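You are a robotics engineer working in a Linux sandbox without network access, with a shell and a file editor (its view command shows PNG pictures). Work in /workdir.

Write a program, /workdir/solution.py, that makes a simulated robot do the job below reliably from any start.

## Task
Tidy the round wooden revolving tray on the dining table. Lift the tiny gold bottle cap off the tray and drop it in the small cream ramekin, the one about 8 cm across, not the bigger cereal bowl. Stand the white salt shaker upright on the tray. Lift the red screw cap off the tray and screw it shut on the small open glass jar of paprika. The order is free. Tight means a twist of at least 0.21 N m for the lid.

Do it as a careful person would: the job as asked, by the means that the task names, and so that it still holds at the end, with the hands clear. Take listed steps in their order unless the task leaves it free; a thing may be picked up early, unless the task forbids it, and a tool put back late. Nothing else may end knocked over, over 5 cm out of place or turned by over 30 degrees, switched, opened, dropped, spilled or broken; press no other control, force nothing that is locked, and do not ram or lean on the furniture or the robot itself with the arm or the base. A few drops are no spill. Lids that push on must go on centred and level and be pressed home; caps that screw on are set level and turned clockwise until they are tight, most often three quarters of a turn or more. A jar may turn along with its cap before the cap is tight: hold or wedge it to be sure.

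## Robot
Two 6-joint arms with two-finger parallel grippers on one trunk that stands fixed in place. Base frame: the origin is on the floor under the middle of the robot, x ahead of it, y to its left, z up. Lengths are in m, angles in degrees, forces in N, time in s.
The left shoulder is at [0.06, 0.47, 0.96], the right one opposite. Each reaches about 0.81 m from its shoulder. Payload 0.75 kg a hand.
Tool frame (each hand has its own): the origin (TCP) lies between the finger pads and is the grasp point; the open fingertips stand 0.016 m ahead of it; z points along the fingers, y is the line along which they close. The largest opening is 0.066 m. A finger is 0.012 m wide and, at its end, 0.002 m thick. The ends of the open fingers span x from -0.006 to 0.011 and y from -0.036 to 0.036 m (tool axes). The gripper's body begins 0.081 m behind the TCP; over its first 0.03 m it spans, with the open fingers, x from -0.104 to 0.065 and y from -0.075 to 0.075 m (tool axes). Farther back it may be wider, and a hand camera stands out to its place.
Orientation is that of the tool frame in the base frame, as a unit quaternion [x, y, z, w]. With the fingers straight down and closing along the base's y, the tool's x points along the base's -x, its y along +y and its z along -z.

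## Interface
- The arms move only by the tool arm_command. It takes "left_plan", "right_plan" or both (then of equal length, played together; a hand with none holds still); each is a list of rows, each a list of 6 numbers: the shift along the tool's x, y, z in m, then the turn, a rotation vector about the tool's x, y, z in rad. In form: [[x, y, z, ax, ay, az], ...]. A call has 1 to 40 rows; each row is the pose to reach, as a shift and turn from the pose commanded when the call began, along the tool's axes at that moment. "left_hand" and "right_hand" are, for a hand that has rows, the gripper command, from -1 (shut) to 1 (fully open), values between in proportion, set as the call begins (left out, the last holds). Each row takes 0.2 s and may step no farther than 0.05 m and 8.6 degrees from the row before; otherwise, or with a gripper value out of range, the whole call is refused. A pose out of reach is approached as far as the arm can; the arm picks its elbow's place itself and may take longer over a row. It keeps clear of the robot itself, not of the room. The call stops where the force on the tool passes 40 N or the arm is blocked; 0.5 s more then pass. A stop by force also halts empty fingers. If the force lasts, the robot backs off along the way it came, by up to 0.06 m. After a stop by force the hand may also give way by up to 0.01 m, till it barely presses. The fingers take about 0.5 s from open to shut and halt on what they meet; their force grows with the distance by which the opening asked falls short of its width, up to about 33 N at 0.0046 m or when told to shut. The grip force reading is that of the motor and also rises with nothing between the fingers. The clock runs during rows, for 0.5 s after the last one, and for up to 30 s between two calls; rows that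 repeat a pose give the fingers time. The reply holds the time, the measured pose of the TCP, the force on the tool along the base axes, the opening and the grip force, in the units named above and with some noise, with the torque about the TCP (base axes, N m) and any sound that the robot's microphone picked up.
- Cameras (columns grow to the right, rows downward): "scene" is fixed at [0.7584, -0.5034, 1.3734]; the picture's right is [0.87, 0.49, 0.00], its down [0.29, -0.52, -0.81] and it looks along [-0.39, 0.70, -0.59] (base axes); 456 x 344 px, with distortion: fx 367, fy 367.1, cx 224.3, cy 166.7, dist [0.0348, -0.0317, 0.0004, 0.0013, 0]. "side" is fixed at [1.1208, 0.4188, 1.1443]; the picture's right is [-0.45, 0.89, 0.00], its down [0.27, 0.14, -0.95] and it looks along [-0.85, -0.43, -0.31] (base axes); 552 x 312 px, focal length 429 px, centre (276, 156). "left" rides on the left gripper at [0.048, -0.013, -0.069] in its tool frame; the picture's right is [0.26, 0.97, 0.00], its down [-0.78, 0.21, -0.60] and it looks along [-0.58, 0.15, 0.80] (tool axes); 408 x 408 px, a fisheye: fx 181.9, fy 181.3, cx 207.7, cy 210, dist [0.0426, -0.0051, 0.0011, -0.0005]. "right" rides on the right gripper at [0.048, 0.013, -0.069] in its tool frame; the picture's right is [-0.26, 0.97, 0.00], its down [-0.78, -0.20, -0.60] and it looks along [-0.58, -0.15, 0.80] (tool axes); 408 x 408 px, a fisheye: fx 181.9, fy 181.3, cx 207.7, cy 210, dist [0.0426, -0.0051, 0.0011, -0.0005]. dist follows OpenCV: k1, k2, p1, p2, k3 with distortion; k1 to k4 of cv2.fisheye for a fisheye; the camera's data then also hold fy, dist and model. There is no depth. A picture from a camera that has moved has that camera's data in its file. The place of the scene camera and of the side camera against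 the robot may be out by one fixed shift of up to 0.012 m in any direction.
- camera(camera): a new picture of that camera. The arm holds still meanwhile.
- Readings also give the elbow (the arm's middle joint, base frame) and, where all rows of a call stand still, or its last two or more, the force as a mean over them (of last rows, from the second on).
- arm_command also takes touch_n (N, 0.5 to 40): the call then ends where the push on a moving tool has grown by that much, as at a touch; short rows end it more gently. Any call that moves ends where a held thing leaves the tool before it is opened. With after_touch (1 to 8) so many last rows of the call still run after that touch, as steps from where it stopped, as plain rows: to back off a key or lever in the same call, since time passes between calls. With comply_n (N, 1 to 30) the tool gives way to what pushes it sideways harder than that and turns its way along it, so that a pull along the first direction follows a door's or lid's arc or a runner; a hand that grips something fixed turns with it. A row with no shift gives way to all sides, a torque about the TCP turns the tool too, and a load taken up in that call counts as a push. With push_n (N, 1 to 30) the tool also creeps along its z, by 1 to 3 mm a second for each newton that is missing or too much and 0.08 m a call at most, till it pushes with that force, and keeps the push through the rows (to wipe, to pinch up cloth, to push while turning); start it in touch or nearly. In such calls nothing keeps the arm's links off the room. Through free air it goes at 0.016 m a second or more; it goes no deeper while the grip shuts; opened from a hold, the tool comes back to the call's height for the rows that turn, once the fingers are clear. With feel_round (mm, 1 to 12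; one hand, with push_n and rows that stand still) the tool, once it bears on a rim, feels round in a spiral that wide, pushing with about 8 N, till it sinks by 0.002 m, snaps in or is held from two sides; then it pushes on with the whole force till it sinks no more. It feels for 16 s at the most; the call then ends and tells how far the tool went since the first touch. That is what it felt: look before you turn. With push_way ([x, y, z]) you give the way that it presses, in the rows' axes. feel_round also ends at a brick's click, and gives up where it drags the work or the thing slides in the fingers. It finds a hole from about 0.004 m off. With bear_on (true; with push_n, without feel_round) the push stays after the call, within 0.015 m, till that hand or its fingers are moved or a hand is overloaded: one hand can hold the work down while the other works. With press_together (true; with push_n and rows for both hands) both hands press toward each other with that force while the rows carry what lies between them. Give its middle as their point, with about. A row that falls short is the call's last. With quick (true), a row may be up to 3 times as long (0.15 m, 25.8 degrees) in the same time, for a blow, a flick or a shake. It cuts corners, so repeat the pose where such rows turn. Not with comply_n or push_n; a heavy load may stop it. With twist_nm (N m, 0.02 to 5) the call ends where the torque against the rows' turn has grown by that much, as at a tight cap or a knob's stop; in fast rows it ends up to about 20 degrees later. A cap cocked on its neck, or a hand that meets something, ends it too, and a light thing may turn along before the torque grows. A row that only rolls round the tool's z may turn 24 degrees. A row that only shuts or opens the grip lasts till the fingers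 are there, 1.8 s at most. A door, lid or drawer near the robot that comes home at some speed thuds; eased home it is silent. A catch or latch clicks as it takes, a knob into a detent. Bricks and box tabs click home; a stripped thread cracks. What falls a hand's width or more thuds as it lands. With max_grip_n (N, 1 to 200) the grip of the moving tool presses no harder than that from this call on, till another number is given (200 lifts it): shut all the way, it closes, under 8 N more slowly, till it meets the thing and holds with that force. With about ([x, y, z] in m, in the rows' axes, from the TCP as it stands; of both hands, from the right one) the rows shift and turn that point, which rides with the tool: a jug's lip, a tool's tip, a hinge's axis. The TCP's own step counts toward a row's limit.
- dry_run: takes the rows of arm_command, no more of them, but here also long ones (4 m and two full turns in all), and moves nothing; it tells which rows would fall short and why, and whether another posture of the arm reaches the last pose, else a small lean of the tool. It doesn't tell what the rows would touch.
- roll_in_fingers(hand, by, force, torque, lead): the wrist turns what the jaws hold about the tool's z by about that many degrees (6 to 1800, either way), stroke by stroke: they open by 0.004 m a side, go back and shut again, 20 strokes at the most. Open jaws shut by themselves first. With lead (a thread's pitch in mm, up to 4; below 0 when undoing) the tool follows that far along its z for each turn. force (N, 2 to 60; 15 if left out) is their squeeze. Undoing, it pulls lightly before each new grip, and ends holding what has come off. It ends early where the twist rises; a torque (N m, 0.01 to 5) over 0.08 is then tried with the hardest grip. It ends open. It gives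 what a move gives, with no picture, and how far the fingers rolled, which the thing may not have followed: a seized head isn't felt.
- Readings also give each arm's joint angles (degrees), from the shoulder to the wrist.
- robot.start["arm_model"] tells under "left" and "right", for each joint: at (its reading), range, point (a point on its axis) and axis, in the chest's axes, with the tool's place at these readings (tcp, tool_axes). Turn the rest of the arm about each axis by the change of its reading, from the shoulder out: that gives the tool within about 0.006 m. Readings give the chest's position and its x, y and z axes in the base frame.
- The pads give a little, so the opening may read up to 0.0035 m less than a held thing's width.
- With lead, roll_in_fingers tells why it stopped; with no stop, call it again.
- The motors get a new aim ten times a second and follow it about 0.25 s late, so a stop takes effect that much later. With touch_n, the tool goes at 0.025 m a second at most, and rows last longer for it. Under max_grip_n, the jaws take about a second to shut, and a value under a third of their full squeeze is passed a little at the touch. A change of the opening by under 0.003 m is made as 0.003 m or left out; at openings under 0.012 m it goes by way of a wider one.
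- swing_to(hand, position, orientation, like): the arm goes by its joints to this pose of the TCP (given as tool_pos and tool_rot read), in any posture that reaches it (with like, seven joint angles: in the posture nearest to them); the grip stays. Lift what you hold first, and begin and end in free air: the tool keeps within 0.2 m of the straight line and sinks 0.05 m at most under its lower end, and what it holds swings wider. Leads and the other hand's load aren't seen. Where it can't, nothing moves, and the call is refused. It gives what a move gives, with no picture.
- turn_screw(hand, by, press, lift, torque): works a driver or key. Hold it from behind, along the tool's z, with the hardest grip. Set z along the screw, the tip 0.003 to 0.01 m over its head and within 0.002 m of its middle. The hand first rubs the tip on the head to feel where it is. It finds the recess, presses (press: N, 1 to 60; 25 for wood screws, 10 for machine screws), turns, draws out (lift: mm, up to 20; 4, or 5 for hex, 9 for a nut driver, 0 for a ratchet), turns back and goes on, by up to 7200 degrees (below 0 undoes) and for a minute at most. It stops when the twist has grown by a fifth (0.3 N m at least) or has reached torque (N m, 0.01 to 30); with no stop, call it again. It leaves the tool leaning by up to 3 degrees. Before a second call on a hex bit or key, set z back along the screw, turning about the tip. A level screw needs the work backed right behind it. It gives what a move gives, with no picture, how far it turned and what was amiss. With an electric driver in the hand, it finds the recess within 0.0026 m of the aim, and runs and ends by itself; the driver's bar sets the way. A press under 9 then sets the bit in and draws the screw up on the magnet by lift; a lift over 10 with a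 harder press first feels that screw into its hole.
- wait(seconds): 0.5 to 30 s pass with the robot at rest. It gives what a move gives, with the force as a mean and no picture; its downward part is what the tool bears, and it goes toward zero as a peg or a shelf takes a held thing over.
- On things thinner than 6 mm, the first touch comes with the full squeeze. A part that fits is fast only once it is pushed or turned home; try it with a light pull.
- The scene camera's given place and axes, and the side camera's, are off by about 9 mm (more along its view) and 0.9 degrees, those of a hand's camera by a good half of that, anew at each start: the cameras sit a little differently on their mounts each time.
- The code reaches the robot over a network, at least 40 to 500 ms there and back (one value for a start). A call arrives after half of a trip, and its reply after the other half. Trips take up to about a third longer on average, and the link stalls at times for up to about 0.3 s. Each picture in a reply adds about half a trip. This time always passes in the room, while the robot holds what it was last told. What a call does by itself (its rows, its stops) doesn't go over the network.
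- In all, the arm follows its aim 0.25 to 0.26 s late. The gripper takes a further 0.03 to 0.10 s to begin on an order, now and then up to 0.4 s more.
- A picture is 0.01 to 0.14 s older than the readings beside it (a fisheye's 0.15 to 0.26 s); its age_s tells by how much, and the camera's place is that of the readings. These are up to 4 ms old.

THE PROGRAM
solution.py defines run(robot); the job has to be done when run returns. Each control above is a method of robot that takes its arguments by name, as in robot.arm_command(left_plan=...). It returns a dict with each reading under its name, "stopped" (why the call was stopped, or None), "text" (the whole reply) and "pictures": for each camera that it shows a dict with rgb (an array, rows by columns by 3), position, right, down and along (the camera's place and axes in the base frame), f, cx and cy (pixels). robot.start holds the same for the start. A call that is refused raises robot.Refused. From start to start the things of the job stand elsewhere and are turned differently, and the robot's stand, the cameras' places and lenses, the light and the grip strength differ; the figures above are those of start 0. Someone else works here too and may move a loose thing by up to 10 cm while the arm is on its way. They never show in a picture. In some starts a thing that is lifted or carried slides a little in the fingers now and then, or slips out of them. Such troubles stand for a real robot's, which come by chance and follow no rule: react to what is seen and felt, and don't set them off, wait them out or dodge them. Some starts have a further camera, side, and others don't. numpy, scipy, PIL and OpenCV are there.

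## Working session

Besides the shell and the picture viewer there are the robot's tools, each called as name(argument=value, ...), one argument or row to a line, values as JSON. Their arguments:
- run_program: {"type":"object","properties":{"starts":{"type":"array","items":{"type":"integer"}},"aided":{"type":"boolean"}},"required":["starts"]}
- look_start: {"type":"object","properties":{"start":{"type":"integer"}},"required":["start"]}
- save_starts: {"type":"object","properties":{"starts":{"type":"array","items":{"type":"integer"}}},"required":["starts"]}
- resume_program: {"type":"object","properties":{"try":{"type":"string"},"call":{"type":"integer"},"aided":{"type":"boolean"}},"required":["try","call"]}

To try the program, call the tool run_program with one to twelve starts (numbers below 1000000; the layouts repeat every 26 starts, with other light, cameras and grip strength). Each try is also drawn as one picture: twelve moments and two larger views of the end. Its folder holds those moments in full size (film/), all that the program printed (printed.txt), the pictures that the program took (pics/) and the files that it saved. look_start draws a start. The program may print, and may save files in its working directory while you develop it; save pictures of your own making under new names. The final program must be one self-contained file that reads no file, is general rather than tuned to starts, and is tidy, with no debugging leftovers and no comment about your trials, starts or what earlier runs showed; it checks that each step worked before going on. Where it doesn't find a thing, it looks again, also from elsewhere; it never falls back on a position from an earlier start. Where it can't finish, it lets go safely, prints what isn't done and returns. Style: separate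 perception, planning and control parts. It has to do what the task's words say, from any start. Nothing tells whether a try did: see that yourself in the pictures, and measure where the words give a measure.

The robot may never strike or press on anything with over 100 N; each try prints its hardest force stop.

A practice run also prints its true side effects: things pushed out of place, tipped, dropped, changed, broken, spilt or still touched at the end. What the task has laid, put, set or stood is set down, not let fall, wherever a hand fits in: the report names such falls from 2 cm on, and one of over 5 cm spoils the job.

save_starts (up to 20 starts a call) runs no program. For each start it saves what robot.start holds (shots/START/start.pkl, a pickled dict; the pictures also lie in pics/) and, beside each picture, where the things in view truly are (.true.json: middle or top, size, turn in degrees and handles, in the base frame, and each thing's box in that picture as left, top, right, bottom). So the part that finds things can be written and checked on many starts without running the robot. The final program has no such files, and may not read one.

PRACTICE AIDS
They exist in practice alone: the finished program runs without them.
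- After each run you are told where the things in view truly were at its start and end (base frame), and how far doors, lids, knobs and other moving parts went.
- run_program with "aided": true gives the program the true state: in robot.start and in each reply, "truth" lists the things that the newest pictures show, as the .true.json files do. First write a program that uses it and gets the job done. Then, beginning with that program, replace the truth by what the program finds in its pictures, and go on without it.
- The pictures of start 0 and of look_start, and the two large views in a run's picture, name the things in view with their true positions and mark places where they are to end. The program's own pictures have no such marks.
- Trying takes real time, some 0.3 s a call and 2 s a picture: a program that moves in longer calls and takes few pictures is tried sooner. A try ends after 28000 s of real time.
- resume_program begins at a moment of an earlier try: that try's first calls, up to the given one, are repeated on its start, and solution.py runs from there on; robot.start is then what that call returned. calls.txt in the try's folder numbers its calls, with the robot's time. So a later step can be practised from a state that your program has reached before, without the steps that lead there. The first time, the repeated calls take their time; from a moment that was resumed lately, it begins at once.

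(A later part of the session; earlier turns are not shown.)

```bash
            return jar, make_pose(shift) @ seat.pose
        raise Trouble("the jar's mouth is not seen clearly")

    def shift_jar(self, goal):
        """Moves the jar to goal, gripped by its body and kept just above the table."""
        arm = self.pick(CAPPED_JAR, lambda place: cheapest(self.scene.shift(arm, place, goal) for arm in self.arms)).arm
        start, take = arm.load.origin, arm.pose
        way = self.scene.jar_way(start, goal)
        if way is None:
            raise Trouble("the jar's way is blocked")
        poses = [make_pose(point - start) @ take for point in way]
        arm.go(raised(take, 0.007))
        arm.follow([raised(pose, 0.007) for pose in poses[1:]])
        arm.check_load()
        self.land(arm, poses[-1])

    def hold_jar(self):
        """Has one hand take the jar from the side, where the other can get at it from above; gives that hand."""
        for patience in (12, 20, 30, 40, 60):
            station = self.scene.station(self.arms, patience)
            if not station:
                break
            if station.detail is not None:
                self.shift_jar(station.detail)
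            elif self.flank_jar(station):
                station.arm.relax()
                station.arm.grip(0)
                if not station.arm.holds(JAR):
                    raise Trouble("the second hand missed the jar")
                return station.arm
        raise Trouble("there is no place where both hands get at the jar")

    def flank_jar(self, hold):
        """Brings a level hand's fingers either side of the jar, correcting by sight; tells whether it reaches."""
        arm, jar = hold.arm, self.scene.places[CAPPED_JAR]
        self.park(self.other(arm))
        arm.swing(within_reach(arm, raised(backed(arm, hold.pose, 0.085), 0.11)))
        arm.grip(HOLD_GAP)
        for distance in (0.085, 0.05):
            arm.go(backed(arm, hold.pose, distance))
            shift = lid_from_beside(arm.look(), jar + self.SEATED_LID * UP)
            if shift is None:
                self.park(arm)
                self.search(CAPPED_JAR)
                return False
            self.rig.calibration.level_errors[arm.side] += shift
            hold = self.scene.hold(arm, jar)
            if not hold:
                self.park(arm)
                return False
        arm.creep(backed(arm, hold.pose, distance) for distance in (0.04, 0.022, 0.01, 0.0))
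        return True

    def screw(self, arm, holder):
        """Turns the red cap on the held jar clockwise, stroke by stroke, until it is tight."""
        jar, snug = self.scene.places[CAPPED_JAR], False
        first, last = screwing_stroke(arm, jar, holder)
        self.travel(arm, within_reach(arm, raised(screwing_pose(arm, jar, first), 0.04)))
        arm.grip(SCREW_GAP)
        while self.lid_turn < 900 * DEG:
            self.grip_lid_on_jar(arm, first)
            arm.roll(0, 0.004)
            while stance(arm, arm.pose)[4] > last + 8 * DEG:
                angle = (6 if snug else 16) * DEG
                arm.roll(angle, angle * self.THREAD_LEAD)
                self.lid_turn += angle
                snug = arm.twist > self.SNUG
                if arm.twist > self.TIGHT:
                    if self.lid_turn < self.LEAST_TURN:
                        self.take_lid_off(arm, holder, first, last)
                        raise Trouble("the red cap sat cocked on the jar")
                    self.lid_tight = True
                    return
            self.let_lid_go(arm, first)
        self.lid_turn = self.LEAST_TURN
        raise Trouble("the red cap does not get tight")

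    def grip_lid_on_jar(self, arm, yaw):
        grid, scores = score_places(CAPPED_JAR, [arm.look()], self.scene.places[CAPPED_JAR], (0.02, 0.02), 0.0005)
        if scores.max() < 0.6 * CAPPED_JAR.convincing:
            raise Trouble("the red cap is not seen on the held jar")
        jar = self.scene.places[CAPPED_JAR] = grid.reshape(-1, 3)[scores.argmax()]
        pose = raised(screwing_pose(arm, jar, yaw), -np.clip(self.lid_turn * self.THREAD_LEAD, 0, 0.003))
        arm.creep(raised(pose, height) for height in (0.018, 0.008, 0.0))
        arm.grip(0)
        if not arm.holds(LID):
            raise Trouble("the fingers missed the red cap on the held jar")

    def let_lid_go(self, arm, yaw):
        """Opens the fingers, lifts them off the red cap and rolls the hand to yaw."""
        arm.relax()
        arm.grip(SCREW_GAP)
        arm.go(raised(arm.pose, 0.025))
        above = raised(screwing_pose(arm, self.scene.places[CAPPED_JAR], yaw), 0.035)
        arm.follow(arc(arm, arm.pose, within_reach(arm, above)))

    def take_lid_off(self, arm, holder, first, last):
        """Undoes what the red cap has been turned, lifts it off and frees the jar."""
        while True:
            angle = first - stance(arm, arm.pose)[4]
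            arm.relax()
            arm.roll(-angle, -angle * self.THREAD_LEAD)
            self.lid_turn -= angle
            if self.lid_turn < -20 * DEG:
                break
            self.let_lid_go(arm, last)
            self.grip_lid_on_jar(arm, last)
        foot = self.scene.places[CAPPED_JAR] + self.SEATED_LID * UP
        arm.load = Load(LID, self.lid_origin, 0.0, wrist_bends(arm, arm.pose),
                        arm.pose[2, 3] - foot[2], inverse(arm.pose) @ make_pose(foot))
        self.scene.places[JAR], self.lid_seated = self.scene.places.pop(CAPPED_JAR), False
        arm.go(within_reach(arm, raised(arm.pose, 0.04)))
        holder.relax()
        self.withdraw(holder, HOLD_GAP)
        self.park(holder)

    # ---- the bottle cap ----

    def drop_cap(self):
        self.whereabouts(RAMEKIN)
        if self.cap_lifted and self.cap_in_ramekin():
            return
        drops = {arm: self.scene.drop(arm) for arm in self.arms}
        arm = self.fetch(CAP, lambda arm, place, most_tilt: drops[arm] and cheapest(
            self.scene.grip(arm, CAP, place, tilt) for tilt in tilts_to(most_tilt)), 42).arm
        self.cap_lifted = True
        for _ in range(5):
            expected, choice = self.scene.places[RAMEKIN], self.scene.drop(arm)
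            if not choice:
                raise Trouble("the hand with the bottle cap does not get at the ramekin")
            self.travel(arm, lookout(arm, choice.pose, 0.06))
            place = self.spot(RAMEKIN, arm.look())
            if place is None:
                self.search(RAMEKIN)
            elif apart(place, expected) < 0.012:
                break
        else:
            raise Trouble("the ramekin is not found twice in one place")
        pose = make_pose(place - expected) @ choice.pose
        arm.creep(raised(pose, height) for height in (0.03, 0.012, 0.0))
        arm.grip(BITES[CAP].gap)
        arm.load = None
        arm.go(raised(pose, 0.03))
        arm.grip(FULL_GAP)
        if not self.cap_in_ramekin():
            self.scene.places[CAP] = place
            raise Trouble("the bottle cap is not in the ramekin")

    def cap_in_ramekin(self):
        """Looks into the ramekin with the nearer hand."""
        self.search(RAMEKIN)
        place = self.scene.places[RAMEKIN]
        arm = min(self.arms, key=lambda arm: apart(arm.pose[:3, 3], place))
        return gold_share(arm.look(), place) > 0.01

    # ---- the salt shaker ----

    def stand_shaker(self):
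        middle = self.scene.places[TRAY] + TRAY_FLOOR * UP

        def plan(arm, place, most_tilt):
            goals = [middle + offset * spokes(heading(middle, arm.shoulder)) for offset in (0, 0.03, 0.05)]
            return self.scene.transfer(arm, SHAKER, place, goals, most_tilt)

        choice = self.fetch(SHAKER, plan, 72)
        self.set_down(choice.arm, choice.detail)
        if not self.stands(SHAKER, middle, 0.066):
            raise Trouble("the salt shaker does not stand on the tray")


def free_hands(job):
    """Lets go of everything and parks the arms, in spite of trouble on the way."""
    for _ in range(3):
        with contextlib.suppress(Trouble):
            return job.let_go()


def attempt(job, step, undone):
    """Does a step, freeing the hands and trying again after trouble; tells whether it got done."""
    for _ in range(6):
        try:
            step()
            return True
        except Trouble as trouble:
            reason = trouble
        free_hands(job)
    print(f"Not done: {undone}, because {reason}.")
    return False


def run(robot):
    job = Job(robot)
    if attempt(job, job.survey, "nothing has been tidied"):
        attempt(job, job.close_jar, "the red cap is not screwed shut on the jar")
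        attempt(job, job.restore_jar, "the jar is not back in its place")
        attempt(job, job.drop_cap, "the bottle cap is not in the ramekin")
        attempt(job, job.turn_tray_back, "the tray is not turned back")
        attempt(job, job.stand_shaker, "the salt shaker does not stand on the tray")
        free_hands(job)
E
python3 - <<'E'
def sub(f,a,b,n=1):
    s=open(f).read(); assert s.count(a)==n,(f,a,s.count(a)); open(f,'w').write(s.replace(a,b))
sub('src/a_head.py','import itertools\n','import contextlib\nimport itertools\nfrom collections import Counter\n')
sub('src/e_plan.py','''def tilts_to(most):''','''def thinned(poses, step):
    """Some of the poses after the first, about step apart, with the last."""
    steps = np.array([between(start, end) for start, end in zip(poses, poses[1:])])
    lengths = np.cumsum(np.maximum(np.linalg.norm(steps[:, :3], axis=1) / step,
                                   np.linalg.norm(steps[:, 3:], axis=1) / (8 * DEG)))
    return [poses[k + 1] for k in np.flatnonzero(np.diff(np.floor(lengths[-1] - lengths), prepend=np.inf))][:-1] + poses[-1:]


def tilts_to(most):''')
sub('src/e_plan.py','''def hand_boxes(arm, gap):''','''def lowest_tip(pose):
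    """The height of the fingertips' lowest corner."""
    return carry(pose, [(x, 0, FINGERTIPS) for x in (-0.006, 0.006)])[:, 2].min()


def hand_boxes(arm, gap):''')
sub('src/e_plan.py','''    return [poses[k + 1] for k in np.flatnonzero(np.diff(np.floor(lengths[-1] - lengths), prepend=np.inf))][:-1] + poses[-1:]''','''    return [poses[k + 1] for k in np.flatnonzero(np.diff(np.floor(lengths), prepend=0)[:-1])] + poses[-1:]''')
sub('src/e_plan.py','''        areas = [(middle * (1, 1, 0), half)]''','''        areas = [(middle * (1, 1, 0), half)]''')
s=open('tracer.py').read()
s=s.replace("dict(s.job.rig.calibration.height_errors) if s.job else {}","dict(copy.deepcopy(s.job.rig.calibration.length_errors),level=copy.deepcopy(s.job.rig.calibration.level_errors)) if s.job else {}")
s=s.replace("('other','placed','whereabouts','spot','note','turn_nearer')","('other','placed','whereabouts','spot','note','tray_angle','travel','park','withdraw')").replace("'screwing_stroke')","'screwing_stroke','pinpoint')")
open('tracer.py','w').write(s)
s=open('ds.py').read()
s=s.replace('v.hide_hand(v.tool,gap)','v.hide_hand(v.tool,gap,False)').replace('v.hide_hand(v.tool,v.gap)','v.hide_hand(v.tool,v.gap,v.gap<0.042)')
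s=s.replace("        st.update(r)\n","        st.update(r); x=dict(D.get('extra',[])).get(i,{})\n        if 'level' in x: cal.level_errors=x['level']; cal.length_errors={s:x[s] for s in SIDES}\n")
open('ds.py','w').write(s)
s=open('plantest.py').read()
s=s.replace("c=cheapest(S.transfer(a,LID,S.places[LID],[jar+JAR.height*UP],39) for a in j.arms); o.append('lid '+d(c))","c=cheapest(S.lid_transfer(a,S.places[LID],39) for a in j.arms); o.append('lid '+d(c))")
s=s.replace("o.append('ov %s'%(ov and round(ov.cost/DEG)))","o.append('ov %s'%(None if ov is None else round(np.linalg.norm(between(ov,seat.pose)[3:])/DEG)))").replace("j.scene.places[TRAY],0.04)","j.scene.places[TRAY],0.033)")
s=s.replace("+' q%s'%np.round(c.arm.posture_for(c.pose)[3:]/DEG).astype(int))","+' q2 %.1f sp%2.0f'%(c.arm.posture_for(c.pose)[1]/DEG,1000*spare_reach(c.arm,c.pose)))")
open('plantest.py','w').write(s)
E
./build.sh; timeout 560 python3 plantest.py lj
```

```text
 0 lid l t 6 y  -0 c25|seat l t 6 y  -0 c25|ov 0|hold r t79 y -10 c20|room 12 q2 52.3 sp 8|stroke  140  130 3s
 1 lid r t 9 y  -0 c28|seat r t 9 y   0 c28|ov 61|hold r t85 y   5 c 6|room 10 q2 49.8 sp68|stroke  160   80 1sTraceback (most recent call last):
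  File "/workdir/dev/plantest.py", line 27, in <module>
    c=S.station(j.arms,12); o.append('hold '+d(c)); spot=jar if c.detail is None else c.detail
                                                                ^^^^^^^^
AttributeError: 'NoneType' object has no attribute 'detail'
```

```bash
cd /workdir/dev; wc -l src/*.py; cat build.sh; cat src/a_head.py src/b_geom.py
```

```text
   27 src/a_head.py
  127 src/b_geom.py
  184 src/c_cam.py
  208 src/d_find.py
  446 src/e_plan.py
  281 src/f_ctrl.py
  582 src/g_job.py
 1855 total
#!/bin/bash
cd /workdir/dev; cat src/*.py > sol.py; python3 -c "import sol"
"""Tidy the revolving tray: bottle cap into the ramekin, red cap onto the jar, salt shaker onto the tray.

Lengths are in metres and angles in radians. Poses are 4 x 4 matrices in the table frame: the
robot's base frame, raised so that the table top is z = 0.
"""
import contextlib
import itertools
from collections import Counter
from typing import Callable, NamedTuple

import cv2
import numpy as np
from scipy.spatial.transform import Rotation

SIDES = ("left", "right")
UP = np.array([0.0, 0.0, 1.0])
DEG = np.pi / 180


class Trouble(Exception):
    """A step could not be done."""


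class ForceStop(Trouble):
    """The robot stopped a move because of the force that it read."""


# ======================================================================================
# Geometry
# ======================================================================================

def unit(v):
    return v / np.maximum(np.linalg.norm(v, axis=-1, keepdims=True), 1e-12)


def wrap(angle):
    return (angle + np.pi) % (2 * np.pi) - np.pi


def turn(rotvec):
    return cv2.Rodrigues(np.asarray(rotvec, float))[0]


def rotvec_of(matrix):
    return Rotation.from_matrix(matrix).as_rotvec()


def make_pose(position, rotation=np.eye(3)):
    pose = np.eye(4)
    pose[:3, :3], pose[:3, 3] = rotation, position
    return pose


def inverse(pose):
    return make_pose(-pose[:3, :3].T @ pose[:3, 3], pose[:3, :3].T)


def carry(pose, points):
    return np.asarray(points, float) @ pose[:3, :3].T + pose[:3, 3]


def raised(pose, height):
    return make_pose(height * UP) @ pose


def apart(first, second):
    """The distance between points as seen from above."""
    return np.linalg.norm(np.asarray(first)[..., :2] - np.asarray(second)[..., :2], axis=-1)


def heading(origin, point):
    """The direction from origin to point as seen from above."""
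    return np.arctan2(point[1] - origin[1], point[0] - origin[0])


def spokes(angles):
    return np.stack([np.cos(angles), np.sin(angles), np.zeros_like(angles)], -1)


def circle(middle, radius):
    """Points on a level circle."""
    return middle + radius * spokes(np.linspace(0, 2 * np.pi, 12 + int(radius * 800), endpoint=False))


def swivel(pivot, rotvec):
    """The motion that turns by rotvec about the point pivot."""
    rotation = turn(rotvec)
    return make_pose(pivot - rotation @ pivot, rotation)


def between(start, end):
    """The shift and rotation vector, along the table frame's axes, from one pose to another."""
    return np.r_[end[:3, 3] - start[:3, 3], rotvec_of(end[:3, :3] @ start[:3, :3].T)]


def nudged(pose, step):
    return make_pose(pose[:3, 3] + step[:3], turn(step[3:]) @ pose[:3, :3])


def from_axes(axes):
    """The rotation nearest to three rounded axes."""
    u, _, vt = np.linalg.svd(np.array(axes, float).T)
    return u @ vt


class Chain:
    """The kinematics of one arm, in the base frame."""

    def __init__(self, model, chest):
        real = [i for i, axis in enumerate(model["axis"]) if any(axis)]
        self.index = real
        self.rest = np.array(model["at"])[real] * DEG
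        self.points = np.array(model["point"])[real] + chest
        self.axes = unit(np.array(model["axis"])[real])
        self.tool = make_pose(np.array(model["tcp"]) + chest, from_axes(model["tool_axes"]))
        self.shoulder = self.points[1]
        self.hand_length = np.linalg.norm(self.tool[:3, 3] - self.points[4])
        self.upper_arm, self.forearm = np.linalg.norm(np.diff(self.points[[1, 2, 4]], axis=0), axis=1)
        slope = np.arctan2(*(self.points[2] - self.shoulder)[[2, 0]])
        self.least_slope = slope + self.rest[1] - model["range"][real[1]][1] * DEG    # of the upper arm

    def forward(self, angles):
        """The tool's pose, the joints' places and the joints' axes."""
        motion, points, axes = np.eye(4), [], []
        for point, axis, angle in zip(self.points, self.axes, angles - self.rest):
            points.append(carry(motion, point))
            axes.append(motion[:3, :3] @ axis)
            motion = motion @ swivel(point, axis * angle)
        return motion @ self.tool, np.array(points), np.array(axes)

    def slopes(self, angles):
        """The tool's pose, and how it shifts and turns with each joint."""
        tool, points, axes = self.forward(angles)
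        return tool, np.vstack([np.cross(axes, tool[:3, 3] - points).T, axes.T])

    def solve(self, pose, angles):
        """The joint angles near the given ones that bring the tool to pose."""
        for _ in range(40):
            tool, slopes = self.slopes(angles)
            error = between(tool, pose)
            if np.abs(error).max() < 1e-5:
                break
            step = np.linalg.solve(slopes.T @ slopes + 1e-5 * np.eye(6), slopes.T @ error)
            angles = angles + step / max(1.0, np.abs(step).max() / 0.3)
        return angles

    def blend(self, pose, angles):
        """The joint angles that best agree with a rounded reading of the pose and of the angles."""
        tool, slopes = self.slopes(angles)
        weight = np.repeat([1 / 0.0001, 1 / (0.07 * DEG)], 3) ** 2
        normal = slopes.T @ (slopes * weight[:, None]) + np.eye(6) / (0.035 * DEG) ** 2
        return angles + np.linalg.solve(normal, slopes.T @ (weight * between(tool, pose)))
```

```bash
cd /workdir/dev; cat src/e_plan.py
```

```text
# ======================================================================================
# Planning
# ======================================================================================

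EASY_REACH, FULL_REACH = 0.577, 0.585    # from shoulder to wrist, for fine work and on the way
LEAST_BEND = 15 * DEG                    # a straighter wrist may flip over
FINGERTIPS = 0.016
FULL_GAP, HOLD_GAP, SCREW_GAP = 0.066, 0.06, 0.054


def hand_pose(arm, point, tilt=0.0, yaw=0.0, lean=0.0):
    """The tool at point, fingers down, then tilted away from the shoulder, leant aside and turned by yaw."""
    facing = turn((heading(arm.shoulder, point) + yaw) * UP)
    return make_pose(point, facing @ turn([lean, 0, 0]) @ turn([0, np.pi - tilt, 0]))


def stance(arm, pose):
    """The tool's heading and distance from the shoulder, its height, tilt, yaw and lean."""
    point = pose[:3, 3]
    towards = heading(arm.shoulder, point)
    yaw, lean, pitch = Rotation.from_matrix(turn(-towards * UP) @ pose[:3, :3] @ turn([0, np.pi, 0])).as_euler("ZXY")
    return np.array([towards, apart(point, arm.shoulder), point[2], -pitch, yaw, lean])


def wrist_from_shoulder(arm, pose):
    return carry(arm.chain_pose(pose), -arm.chain.hand_length * UP) - arm.chain.shoulder


def corner(opposite, first, second):
    """A triangle's angle between its first and second side."""
    return np.arccos(np.clip((first ** 2 + second ** 2 - opposite ** 2) / (2 * first * second), -1, 1))


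def wrist_bends(arm, pose):
    """How far the hand is bent from the forearm's line: downward, and to the left."""
    out, fingers, chain = wrist_from_shoulder(arm, pose), pose[:3, 2], arm.chain
    length, ahead = np.linalg.norm(out), unit(out * (1, 1, 0))
    at_wrist = corner(chain.upper_arm, length, chain.forearm)
    return (np.arctan2(-fingers[2], fingers @ ahead) - at_wrist + np.arcsin(out[2] / length),
            np.arcsin(fingers @ np.cross(UP, ahead)))


def spare_reach(arm, pose):
    """About how much farther out the arm could work, as far as its length and its shoulder go."""
    out = wrist_from_shoulder(arm, pose)
    length = np.linalg.norm(out)
    slope = np.arcsin(out[2] / length) + corner(arm.chain.forearm, length, arm.chain.upper_arm)
    return min(EASY_REACH - length, 0.21 * (slope - arm.least_slope))


def easy(arm, pose):
    return spare_reach(arm, pose) > 0


def within_reach(arm, pose):
    """The pose, drawn toward the shoulder as far as the arm's length asks for."""
    out = wrist_from_shoulder(arm, pose)
    excess = np.hypot(*out[:2]) - np.sqrt(max(FULL_REACH ** 2 - out[2] ** 2, 0))
    return make_pose(-max(excess, 0) * unit(out * (1, 1, 0))) @ pose


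def backed(arm, pose, distance):
    """The pose, drawn back along the fingers and upward."""
    return within_reach(arm, make_pose(distance * unit(0.6 * UP - pose[:3, 2])) @ pose)


def lookout(arm, pose, height):
    """A pose above the given one from which the hand's camera looks well down."""
    _, _, _, tilt, yaw, _ = stance(arm, pose)
    return within_reach(arm, hand_pose(arm, pose[:3, 3] + height * UP, min(tilt, 42 * DEG), yaw))


def vantage(arm, place, yaw):
    """A pose for looking down at place, with the hand tilted as far as the distance asks for."""
    far = ramp(apart(place, arm.shoulder), 0.55, 0.68)
    return within_reach(arm, hand_pose(arm, place * (1, 1, 0) + 0.2 * UP, far * 39 * DEG, (1 - 0.6 * far) * yaw))


def line(start, end, step):
    """Poses from start to end along a straight line, at most step apart."""
    whole = between(start, end)
    count = int(max(np.linalg.norm(whole[:3]) / step, np.linalg.norm(whole[3:]) / (7.5 * DEG))) + 1
    return [nudged(start, whole * (k + 1) / count) for k in range(count)]


def arc(arm, start, end, step=0.04):
    """Poses from start to end along an arc round the shoulder, which keeps the way within reach."""
    first, last = stance(arm, start), stance(arm, end)
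    change = last - first
    length = np.linalg.norm(change[:3] * (max(first[1], last[1]), 1, 1))
    count = int(max(length / step, np.linalg.norm(change[3:] + (0, change[0], 0)) / (8 * DEG))) + 1
    return [within_reach(arm, hand_pose(arm, arm.shoulder * (1, 1, 0) + distance * spokes(towards) + z * UP, *angles))
            for towards, distance, z, *angles in np.linspace(first, last, count + 1)[1:]]


def thinned(poses, step):
    """Some of the poses after the first, about step apart, with the last."""
    steps = np.array([between(start, end) for start, end in zip(poses, poses[1:])])
    lengths = np.cumsum(np.maximum(np.linalg.norm(steps[:, :3], axis=1) / step,
                                   np.linalg.norm(steps[:, 3:], axis=1) / (8 * DEG)))
    return [poses[k + 1] for k in np.flatnonzero(np.diff(np.floor(lengths), prepend=0)[:-1])] + poses[-1:]


def tilts_to(most):
    return np.arange(0, most + 1, 3) * DEG


def yaws_at(tilt):
    """The turns of the hand about the vertical that the wrist allows at a tilt."""
    most = int(max(150 - 2.2 * tilt / DEG, 40) / 5)
    return np.arange(-most, most + 1) * 5 * DEG


# Where the left hand takes its first pictures: x, y, z, tilt, yaw, lean. The right hand mirrors it.
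SURVEY = ((0.30, 0.28, 0.27, 0, 0, 0), (0.34, 0.16, 0.22, 0, -50, 0), (0.42, 0.17, 0.26, -10, 35, 7),
          (0.53, 0.24, 0.24, 0, -15, 0), (0.58, 0.30, 0.27, 2, -80, 12), (0.52, 0.38, 0.30, 10, -35, -15),
          (0.42, 0.34, 0.33, -15, 20, 18), (0.31, 0.40, 0.30, 0, -70, 0), (0.31, 0.47, 0.33, 0, 0, 0))
SURVEY_ALONE = ((0.46, 0.08, 0.22, 30, 5, 0), (0.34, 0.05, 0.22, 10, 40, 0))    # in the middle, one hand at a time


def survey_pose(arm, stop):
    x, y, z, tilt, yaw, lean = stop
    mirror = 1 if arm.side == "left" else -1
    return hand_pose(arm, np.array([x, mirror * y, z]), tilt * DEG, mirror * yaw * DEG, mirror * lean * DEG)


def lowest_tip(pose):
    """The height of the fingertips' lowest corner."""
    return carry(pose, [(x, 0, FINGERTIPS) for x in (-0.006, 0.006)])[:, 2].min()


def hand_boxes(arm, gap):
    """The hand as boxes in the tool frame, each by its low and its high corner; the first four are the fingertips."""
    finger = np.array([[(-0.008, 0, -0.001), (0.008, 0.007, FINGERTIPS)], [(-0.013, 0, -0.012), (0.013, 0.014, -0.001)],
                       [(-0.020, 0, -0.030), (0.020, 0.020, -0.012)], [(-0.026, 0, -0.078), (0.026, 0.025, -0.030)]])
    fingers = [(box + (0, gap / 2, 0)) * (1, mirror, 1) for box in finger for mirror in (1, -1)]
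    body = [[(-0.022, -0.076, -0.105), (0.020, 0.076, -0.078)], [(-0.035, -0.035, -0.220), (0.030, 0.035, -0.080)],
            [(-0.104, -0.022, -0.135), (-0.06, 0.022, -0.095)], [(-0.114, -0.022, -0.135), (0.000, 0.022, -0.108)]]
    camera = np.array([(0.028, 0.002, -0.090), (0.063, 0.025, -0.068)]) * (1, -1 if arm.side == "left" else 1, 1)
    return np.sort(fingers + body + [camera], axis=1)


def hand_points(arm):
    """Points all over a hand, where it is now."""
    points = [list(itertools.product(*np.linspace(low, high, 5).T)) for low, high in hand_boxes(arm, arm.gap)]
    return carry(arm.pose, np.vstack(points))


def hand_room(arm, poses, gap, points):
    """For each pose, how far the hand stays from the points."""
    poses = np.array(poses)
    local = (points - poses[:, None, :3, 3]) @ poses[:, :3, :3]
    return np.min([np.linalg.norm(local - np.clip(local, *box), axis=-1).min(1) for box in hand_boxes(arm, gap)], axis=0)


class Bite(NamedTuple):
    """How a thing is gripped."""

    height: float   # above its foot
    ahead: float    # of the TCP
    look: float     # from how far above the grip the hand takes its last look
    gap: float      # how far the fingers open


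BITES = {CAP: Bite(0.003, 0.013, 0.04, 0.043), LID: Bite(0.008, 0.008, 0.04, SCREW_GAP),
         CAPPED_JAR: Bite(0.066, 0.0, 0.09, FULL_GAP), SHAKER: Bite(0.058, 0.002, 0.11, FULL_GAP)}


def grip_pose(arm, shape, place, tilt, yaw):
    return hand_pose(arm, place + BITES[shape].height * UP, tilt, yaw) @ make_pose(-BITES[shape].ahead * UP)


def screwing_pose(arm, jar, yaw):
    """The pose in which the fingertips stand either side of the red cap on the jar."""
    return hand_pose(arm, jar + (CAPPED_JAR.height - 0.013 + FINGERTIPS) * UP, 0, yaw)


def screwing_stroke(arm, jar, holder):
    """The first and last yaw of a long clockwise roll over the jar that keeps clear of the holding hand."""
    yaws = np.arange(160, -161, -10) * DEG
    points = hand_points(holder)
    room = hand_room(arm, [screwing_pose(arm, jar, yaw) for yaw in yaws], SCREW_GAP, points[points[:, 2] > 0.12])
    first, last = max(itertools.combinations(range(len(yaws)), 2),
                      key=lambda ends: np.sqrt(ends[1] - ends[0]) * (min(room[ends[0]:ends[1] + 1].min(), 0.02) - 0.005))
    return yaws[first], yaws[last]


class Load(NamedTuple):
    """A thing in the hand."""

    shape: Shape
    origin: np.ndarray   # where it stood
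    tilt: float          # the hand's tilt at which it is upright
    bends: tuple         # how the wrist was bent when it was taken
    hang: float          # how far its foot lies below the TCP
    foot: np.ndarray     # its foot's pose in the tool frame


class Choice(NamedTuple):
    """A pose for an arm, with what else the plan has settled."""

    cost: float
    arm: object
    pose: np.ndarray
    detail: object = None


def cheapest(choices):
    return min((choice for choice in choices if choice), key=lambda choice: choice.cost, default=None)


def tight_spot(room):
    """The cost of having little room, in the measure of degrees of tilt."""
    return np.where(room > 0.001, 3000 * np.maximum(0.012 - room, 0), np.inf)


class Scene:
    """Where the things stand, and where that leaves room for a hand."""

    MIDDLE, HALF = np.array([0.52, -0.05, 0.0]), (0.36, 0.6)    # the part of the table that the arms can reach
    PLANK_FRONT, PLANK_TOP = 0.178, 0.085                       # what the arms stand on
    HOLD_HEIGHT = 0.067                                         # where the second hand takes the jar

    def __init__(self):
        self.places = {}
        self.standing_room = np.zeros((0, 3))    # places on the table top, well away from its edges
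        self.ruled_out = []                      # where a thing that is being looked for has proved not to be
        self.plank = np.array([(self.PLANK_FRONT, y, self.PLANK_TOP - below)
                               for y in np.arange(-0.6, 0.6, 0.01) for below in (0, 0.025)])

    def ground(self, points):
        return TRAY_FLOOR * (apart(points, self.places[TRAY]) < TRAY.radius)

    def best_place(self, shape, views, middle, half, step):
        """The likeliest free place for a thing, on the table or on the tray, and its score."""
        best, tray = (None, 0.0), self.places.get(TRAY)
        areas = [(middle * (1, 1, 0), half)]
        if shape is not TRAY:
            areas.append((tray + TRAY_FLOOR * UP, (TRAY.radius,) * 2))
        for centre, extent in areas:
            grid, scores = score_places(shape if len(views) == 1 else from_afar(shape), views, centre, extent, step)
            scores[(np.abs(grid - middle)[..., :2] > half).any(-1)] = 0
            if shape is not TRAY:
                inside = apart(grid, tray) < TRAY.edge[1] - shape.edge[1] + 0.005
                scores[~inside if centre[2] else apart(grid, tray) < TRAY.radius] = 0
                for other in set(self.places) - {shape, TRAY}:
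                    scores[apart(grid, self.places[other]) < other.radius] = 0
            for place in self.ruled_out if len(views) > 1 else ():
                scores[apart(grid, place) < 0.04] = 0
            if scores.max() > best[1]:
                best = grid.reshape(-1, 3)[scores.argmax()], scores.max()
        return best

    # ---- room and ways ----

    def _obstacles(self, arm, without):
        points = [circle(self.places[TRAY] + TRAY.height * UP, radius) for radius in (TRAY.edge[1], TRAY.radius)]
        for shape in set(self.places) - {TRAY, without}:
            points += [circle(self.places[shape] + share * shape.height * UP, shape.radius) for share in (0.6, 1.0)]
        points += [circle(arm.shoulder + z * UP, 0.06) for z in (-0.08, -0.04, 0.0, 0.04)]
        return np.vstack(points + [self.plank])

    def room(self, arm, poses, gap=FULL_GAP, without=None, load=None):
        """For each pose, how far the hand and its load stay from all else; the fingertips may meet the ground."""
        poses, points = np.array(poses), self._obstacles(arm, without)
        points = points[apart(points, poses[:, None, :3, 3]).min(0) < 0.25]
        corners = np.array([point for box in hand_boxes(arm, gap)[4:] for point in itertools.product(*box.T)])
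        corners = corners @ poses[:, :3, :3].transpose(0, 2, 1) + poses[:, None, :3, 3]
        rooms = [(corners[..., 2] - self.ground(corners)).min(1)]
        if len(points):
            rooms.append(hand_room(arm, poses, gap, points))
        if len(points) and load:
            offsets = points - poses[:, None, :3, 3]
            beside = np.linalg.norm(offsets[..., :2], axis=-1) - load.shape.radius
            rooms.append(np.maximum(beside, -offsets[..., 2] - load.hang).min(1))
        if load:
            rooms.append(poses[:, 2, 3] - load.hang - self.ground(poses[:, :3, 3]))
        return np.min(rooms, axis=0)

    def route(self, arm, goal):
        """A clear way toward goal, from above the hand to above or below goal; a load is kept low."""
        start, poses = arm.pose, [arm.pose] + arc(arm, arm.pose, goal, 0.01)
        if arm.load:
            poses = [raised(pose, min(start[2, 3], goal[2, 3]) - pose[2, 3]) for pose in poses]
        lifted = lambda k, height: within_reach(arm, raised(poses[k], height - poses[k][2, 3]))
        heights, blocked = np.array([pose[2, 3] for pose in poses]), np.arange(len(poses))
        while len(blocked):
            room = self.room(arm, [lifted(k, heights[k]) for k in blocked], arm.gap, load=arm.load)
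            blocked = blocked[(room < 0.014) & (heights[blocked] < 0.25)]
            heights[blocked] += 0.005
        places = np.array([pose[:3, 3] for pose in poses])
        heights = (heights - np.maximum(apart(places[:, None], places) - 0.015, 0)).max(1)
        return [lifted(k, height) for k, height in enumerate(heights)]

    # ---- grips ----

    def grip(self, arm, shape, place, tilt, sideways=False):
        """The best pose with this tilt for taking or leaving a thing at place, with the wrist bent down or sideways."""
        poses = {yaw: grip_pose(arm, shape, place, tilt, yaw) for yaw in yaws_at(tilt)}
        poses = {yaw: pose for yaw, pose in poses.items()
                 if easy(arm, pose) and wrist_bends(arm, pose)[sideways] > LEAST_BEND}
        if not poses:
            return None
        room = np.min([self.room(arm, [backed(arm, pose, distance) for pose in poses.values()], BITES[shape].gap, shape)
                       for distance in (0.0, 0.04)], axis=0)
        costs = (tilt + 0.05 * np.abs(list(poses))) / DEG + 10 * sideways + tight_spot(room)
        return cheapest(Choice(cost, arm, pose) for cost, pose in zip(costs, poses.values()) if np.isfinite(cost))

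    def transfer(self, arm, shape, place, goals, most_tilt):
        """The best grip from which a thing can be left upright at one of goals, the detail; earlier goals are better."""
        choices = []
        for tilt, sideways in itertools.product(tilts_to(most_tilt), (False, True)):
            if choices and tilt / DEG > cheapest(choices).cost:
                break
            take = self.grip(arm, shape, place, tilt, sideways=sideways)
            for rank, goal in enumerate(goals if take else ()):
                leave = self.grip(arm, shape, goal, tilt, sideways=sideways)
                if leave:
                    choices.append(take._replace(cost=take.cost + leave.cost - tilt / DEG + 5 * rank, detail=goal))
        return cheapest(choices)

    def leave(self, arm, place):
        """The best pose for leaving the held thing upright at place, with the wrist still bent as it was."""
        load = arm.load
        return cheapest(self.grip(arm, load.shape, place, load.tilt, sideways=sideways)
                        for sideways in (False, True) if load.bends[sideways] > 0.8 * LEAST_BEND)

    def handover_spots(self, arms, shape):
        """Free places for a thing on the tray and the table, those that both hands reach best first."""
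        tray = self.places[TRAY]
        floor = level_grid(tray + TRAY_FLOOR * UP, (0.12, 0.12), 0.02).reshape(-1, 3)
        table = self.standing_room[::5]
        spots = np.vstack([floor[apart(floor, tray) < 0.125], table[apart(table, tray) > TRAY.radius + 0.05]])
        gaps = [apart(spots, place) - other.radius for other, place in self.places.items() if other not in (TRAY, shape)]
        spots = spots[np.min(gaps + [spots[:, 0] - self.PLANK_FRONT - 0.04], axis=0) > 0.06]
        return spots[np.argsort(np.max([apart(spots, arm.shoulder) for arm in arms], axis=0))]

    def drop(self, arm):
        """The best pose for letting the bottle cap go in the ramekin's mouth."""
        choices = []
        for tilt, height in itertools.product(tilts_to(75)[::2], np.arange(0.025, 0.08, 0.008)):
            for sideways in (False, True):
                if not choices or tilt / DEG + 800 * height < cheapest(choices).cost:
                    choice = self.grip(arm, CAP, self.places[RAMEKIN] + height * UP, tilt, sideways)
                    choices += [choice._replace(cost=choice.cost + 800 * height)] if choice else []
        return cheapest(choices)

    def overlook(self, arm, place, seat):
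        """A pose much like seat, but with the hand's camera straight above the jar at place."""
        towards = hand_pose(arm, place)[:3, :3]
        rotations = [seat[:3, :3]] + [towards @ turn([0, -tilt, 0]) @ turn(roll * DEG * UP)
                                      for tilt in tilts_to(45) for roll in range(-120, 121, 10)]
        for rotation in sorted(rotations, key=lambda rotation: -np.trace(seat[:3, :3].T @ rotation)):
            pose = make_pose(place + (JAR.height + 0.105) * UP - rotation @ arm.eye, rotation)
            if -0.1 < -rotation[2, 0] < 0.22 and easy(arm, pose) and self.room(arm, [pose], SCREW_GAP)[0] > 0.008:
                return pose
        return None

    def lid_transfer(self, arm, place, most_tilt):
        """The best grip on the red cap at place from which the arm can sight the jar and set the cap on it."""
        jar = self.places[JAR] + 0.006 * spokes(heading(arm.shoulder, self.places[JAR]))
        choice = self.transfer(arm, LID, place, [jar + JAR.height * UP], most_tilt)
        return choice if choice and self.overlook(arm, jar, choice.pose) is not None else None

    # ---- the jar ----

    def jar_room(self, spots):
        """How far the jar would stand from all else at each of spots."""
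        gaps = [apart(spots, place) - shape.radius for shape, place in self.places.items() if shape is not CAPPED_JAR]
        return np.min(gaps + [spots[:, 0] - self.PLANK_FRONT], axis=0) - JAR.radius

    def jar_way(self, start, end):
        """The roomiest way for the jar from start to end, round the tray, if it has room enough."""
        tray, length = self.places[TRAY], apart(start, end)
        share = np.linspace(0, 1, int(length / 0.008) + 2)
        towards = spokes(heading(tray, start) + share * wrap(heading(tray, end) - heading(tray, start)))
        distance = apart(tray, start) + share * (apart(tray, end) - apart(tray, start))
        ways = [tray + towards * (distance + bulge * length * np.sin(np.pi * share))[:, None]
                for bulge in (0, 0.07, -0.07, 0.15, -0.15)]
        near_ends = np.maximum(0.012 - 0.3 * length * np.minimum(share, 1 - share), 0)
        rooms = [min((self.jar_room(way) + near_ends).min(), 0.018) for way in ways]
        return ways[np.argmax(rooms)] if max(rooms) > 0.007 else None

    def shift(self, arm, start, end):
        """The best grip for moving the jar from start to end without turning it."""
        way, choices = self.jar_way(start, end), []
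        for tilt in tilts_to(39) if way is not None else ():
            if choices and tilt / DEG > cheapest(choices).cost:
                break
            for yaw in yaws_at(tilt)[np.abs(yaws_at(tilt)) < 95 * DEG]:
                take = grip_pose(arm, CAPPED_JAR, start, tilt, yaw)
                poses = [make_pose(point - start) @ take for point in way]
                if all(easy(arm, pose) and wrist_bends(arm, pose)[0] > LEAST_BEND for pose in poses):
                    room = self.room(arm, poses, without=CAPPED_JAR).min()
                    choices.append(Choice((tilt + 0.05 * abs(yaw)) / DEG + tight_spot(room + 0.004), arm, take))
        return cheapest(choice for choice in choices if np.isfinite(choice.cost))

    def hold(self, arm, jar):
        """The best pose for holding the jar from the side while it stands on the table; a level, deep hold is best."""
        poses, costs = [], []
        for tilt, yaw, short in itertools.product((85, 82, 79), range(-50, 51, 5), (0, 0.004)):
            pose = hand_pose(arm, jar + self.HOLD_HEIGHT * UP, tilt * DEG, yaw * DEG) @ make_pose(-short * UP)
            if easy(arm, pose):
                poses.append(pose)
                costs.append(2.5 * (85 - tilt) + 0.1 * abs(yaw) + 2000 * short
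                             + 1000 * max(0.012 - spare_reach(arm, pose), 0))
        if not poses:
            return None
        rooms = [self.room(arm, [backed(arm, pose, distance) for pose in poses], HOLD_GAP, CAPPED_JAR)
                 for distance in (0.0, 0.03)]
        rooms.append(hand_room(arm, poses, HOLD_GAP, self.plank - arm.reading_error(poses[np.argmin(costs)])))
        costs += tight_spot(np.min(rooms, axis=0))
        return Choice(costs.min(), arm, poses[costs.argmin()]) if np.isfinite(costs.min()) else None

    def station(self, arms, patience):
        """The best hold of the jar that lets the other hand screw from straight above.

        The detail is the place to which the jar must first be moved, if any; patience is the cost of moving it at all.
        """
        jar, best = self.places[CAPPED_JAR], None
        spots = self.standing_room[self.jar_room(self.standing_room) > 0.011]
        for spot in [None] + sorted(spots, key=lambda spot: apart(spot, jar)):
            place, spare, cost = (jar, 0.0, 0.0) if spot is None else (spot, 0.004, patience + 100 * apart(spot, jar))
            if best and cost > best.cost:
                break
            for arm, holder in itertools.permutations(arms):
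                hold = spare_reach(arm, raised(screwing_pose(arm, place, 0), 0.01)) > spare and self.hold(holder, place)
                if hold and not (best and cost + hold.cost > best.cost):
                    if spot is None or any(self.shift(mover, jar, spot) for mover in arms):
                        best = hold._replace(cost=cost + hold.cost, detail=spot)
        return best

    # ---- the revolving tray ----

    def tray_stroke(self, arm, angle):
        """The poses in which the shut fingertips, pressed on the tray, take it round anticlockwise by angle."""
        tray = self.places[TRAY] + TRAY_FLOOR * UP
        riders = [(place, 0.035 + max(shape.radius, shape.height / 2)) for shape, place in self.places.items() if place[2]]
        for tilt, first in itertools.product(tilts_to(33), np.arange(0, 360, 10) * DEG):
            tips = tray + 0.09 * spokes(first + np.linspace(0, angle, int(abs(angle) / (8 * DEG)) + 2))
            poses = [hand_pose(arm, tip, tilt) @ make_pose(-FINGERTIPS * UP) for tip in tips]
            if all(easy(arm, pose) for pose in poses) and all(apart(tips[0], place) > berth for place, berth in riders):
                return Choice(tilt / DEG, arm, poses[0], poses[1:])
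        return None
```

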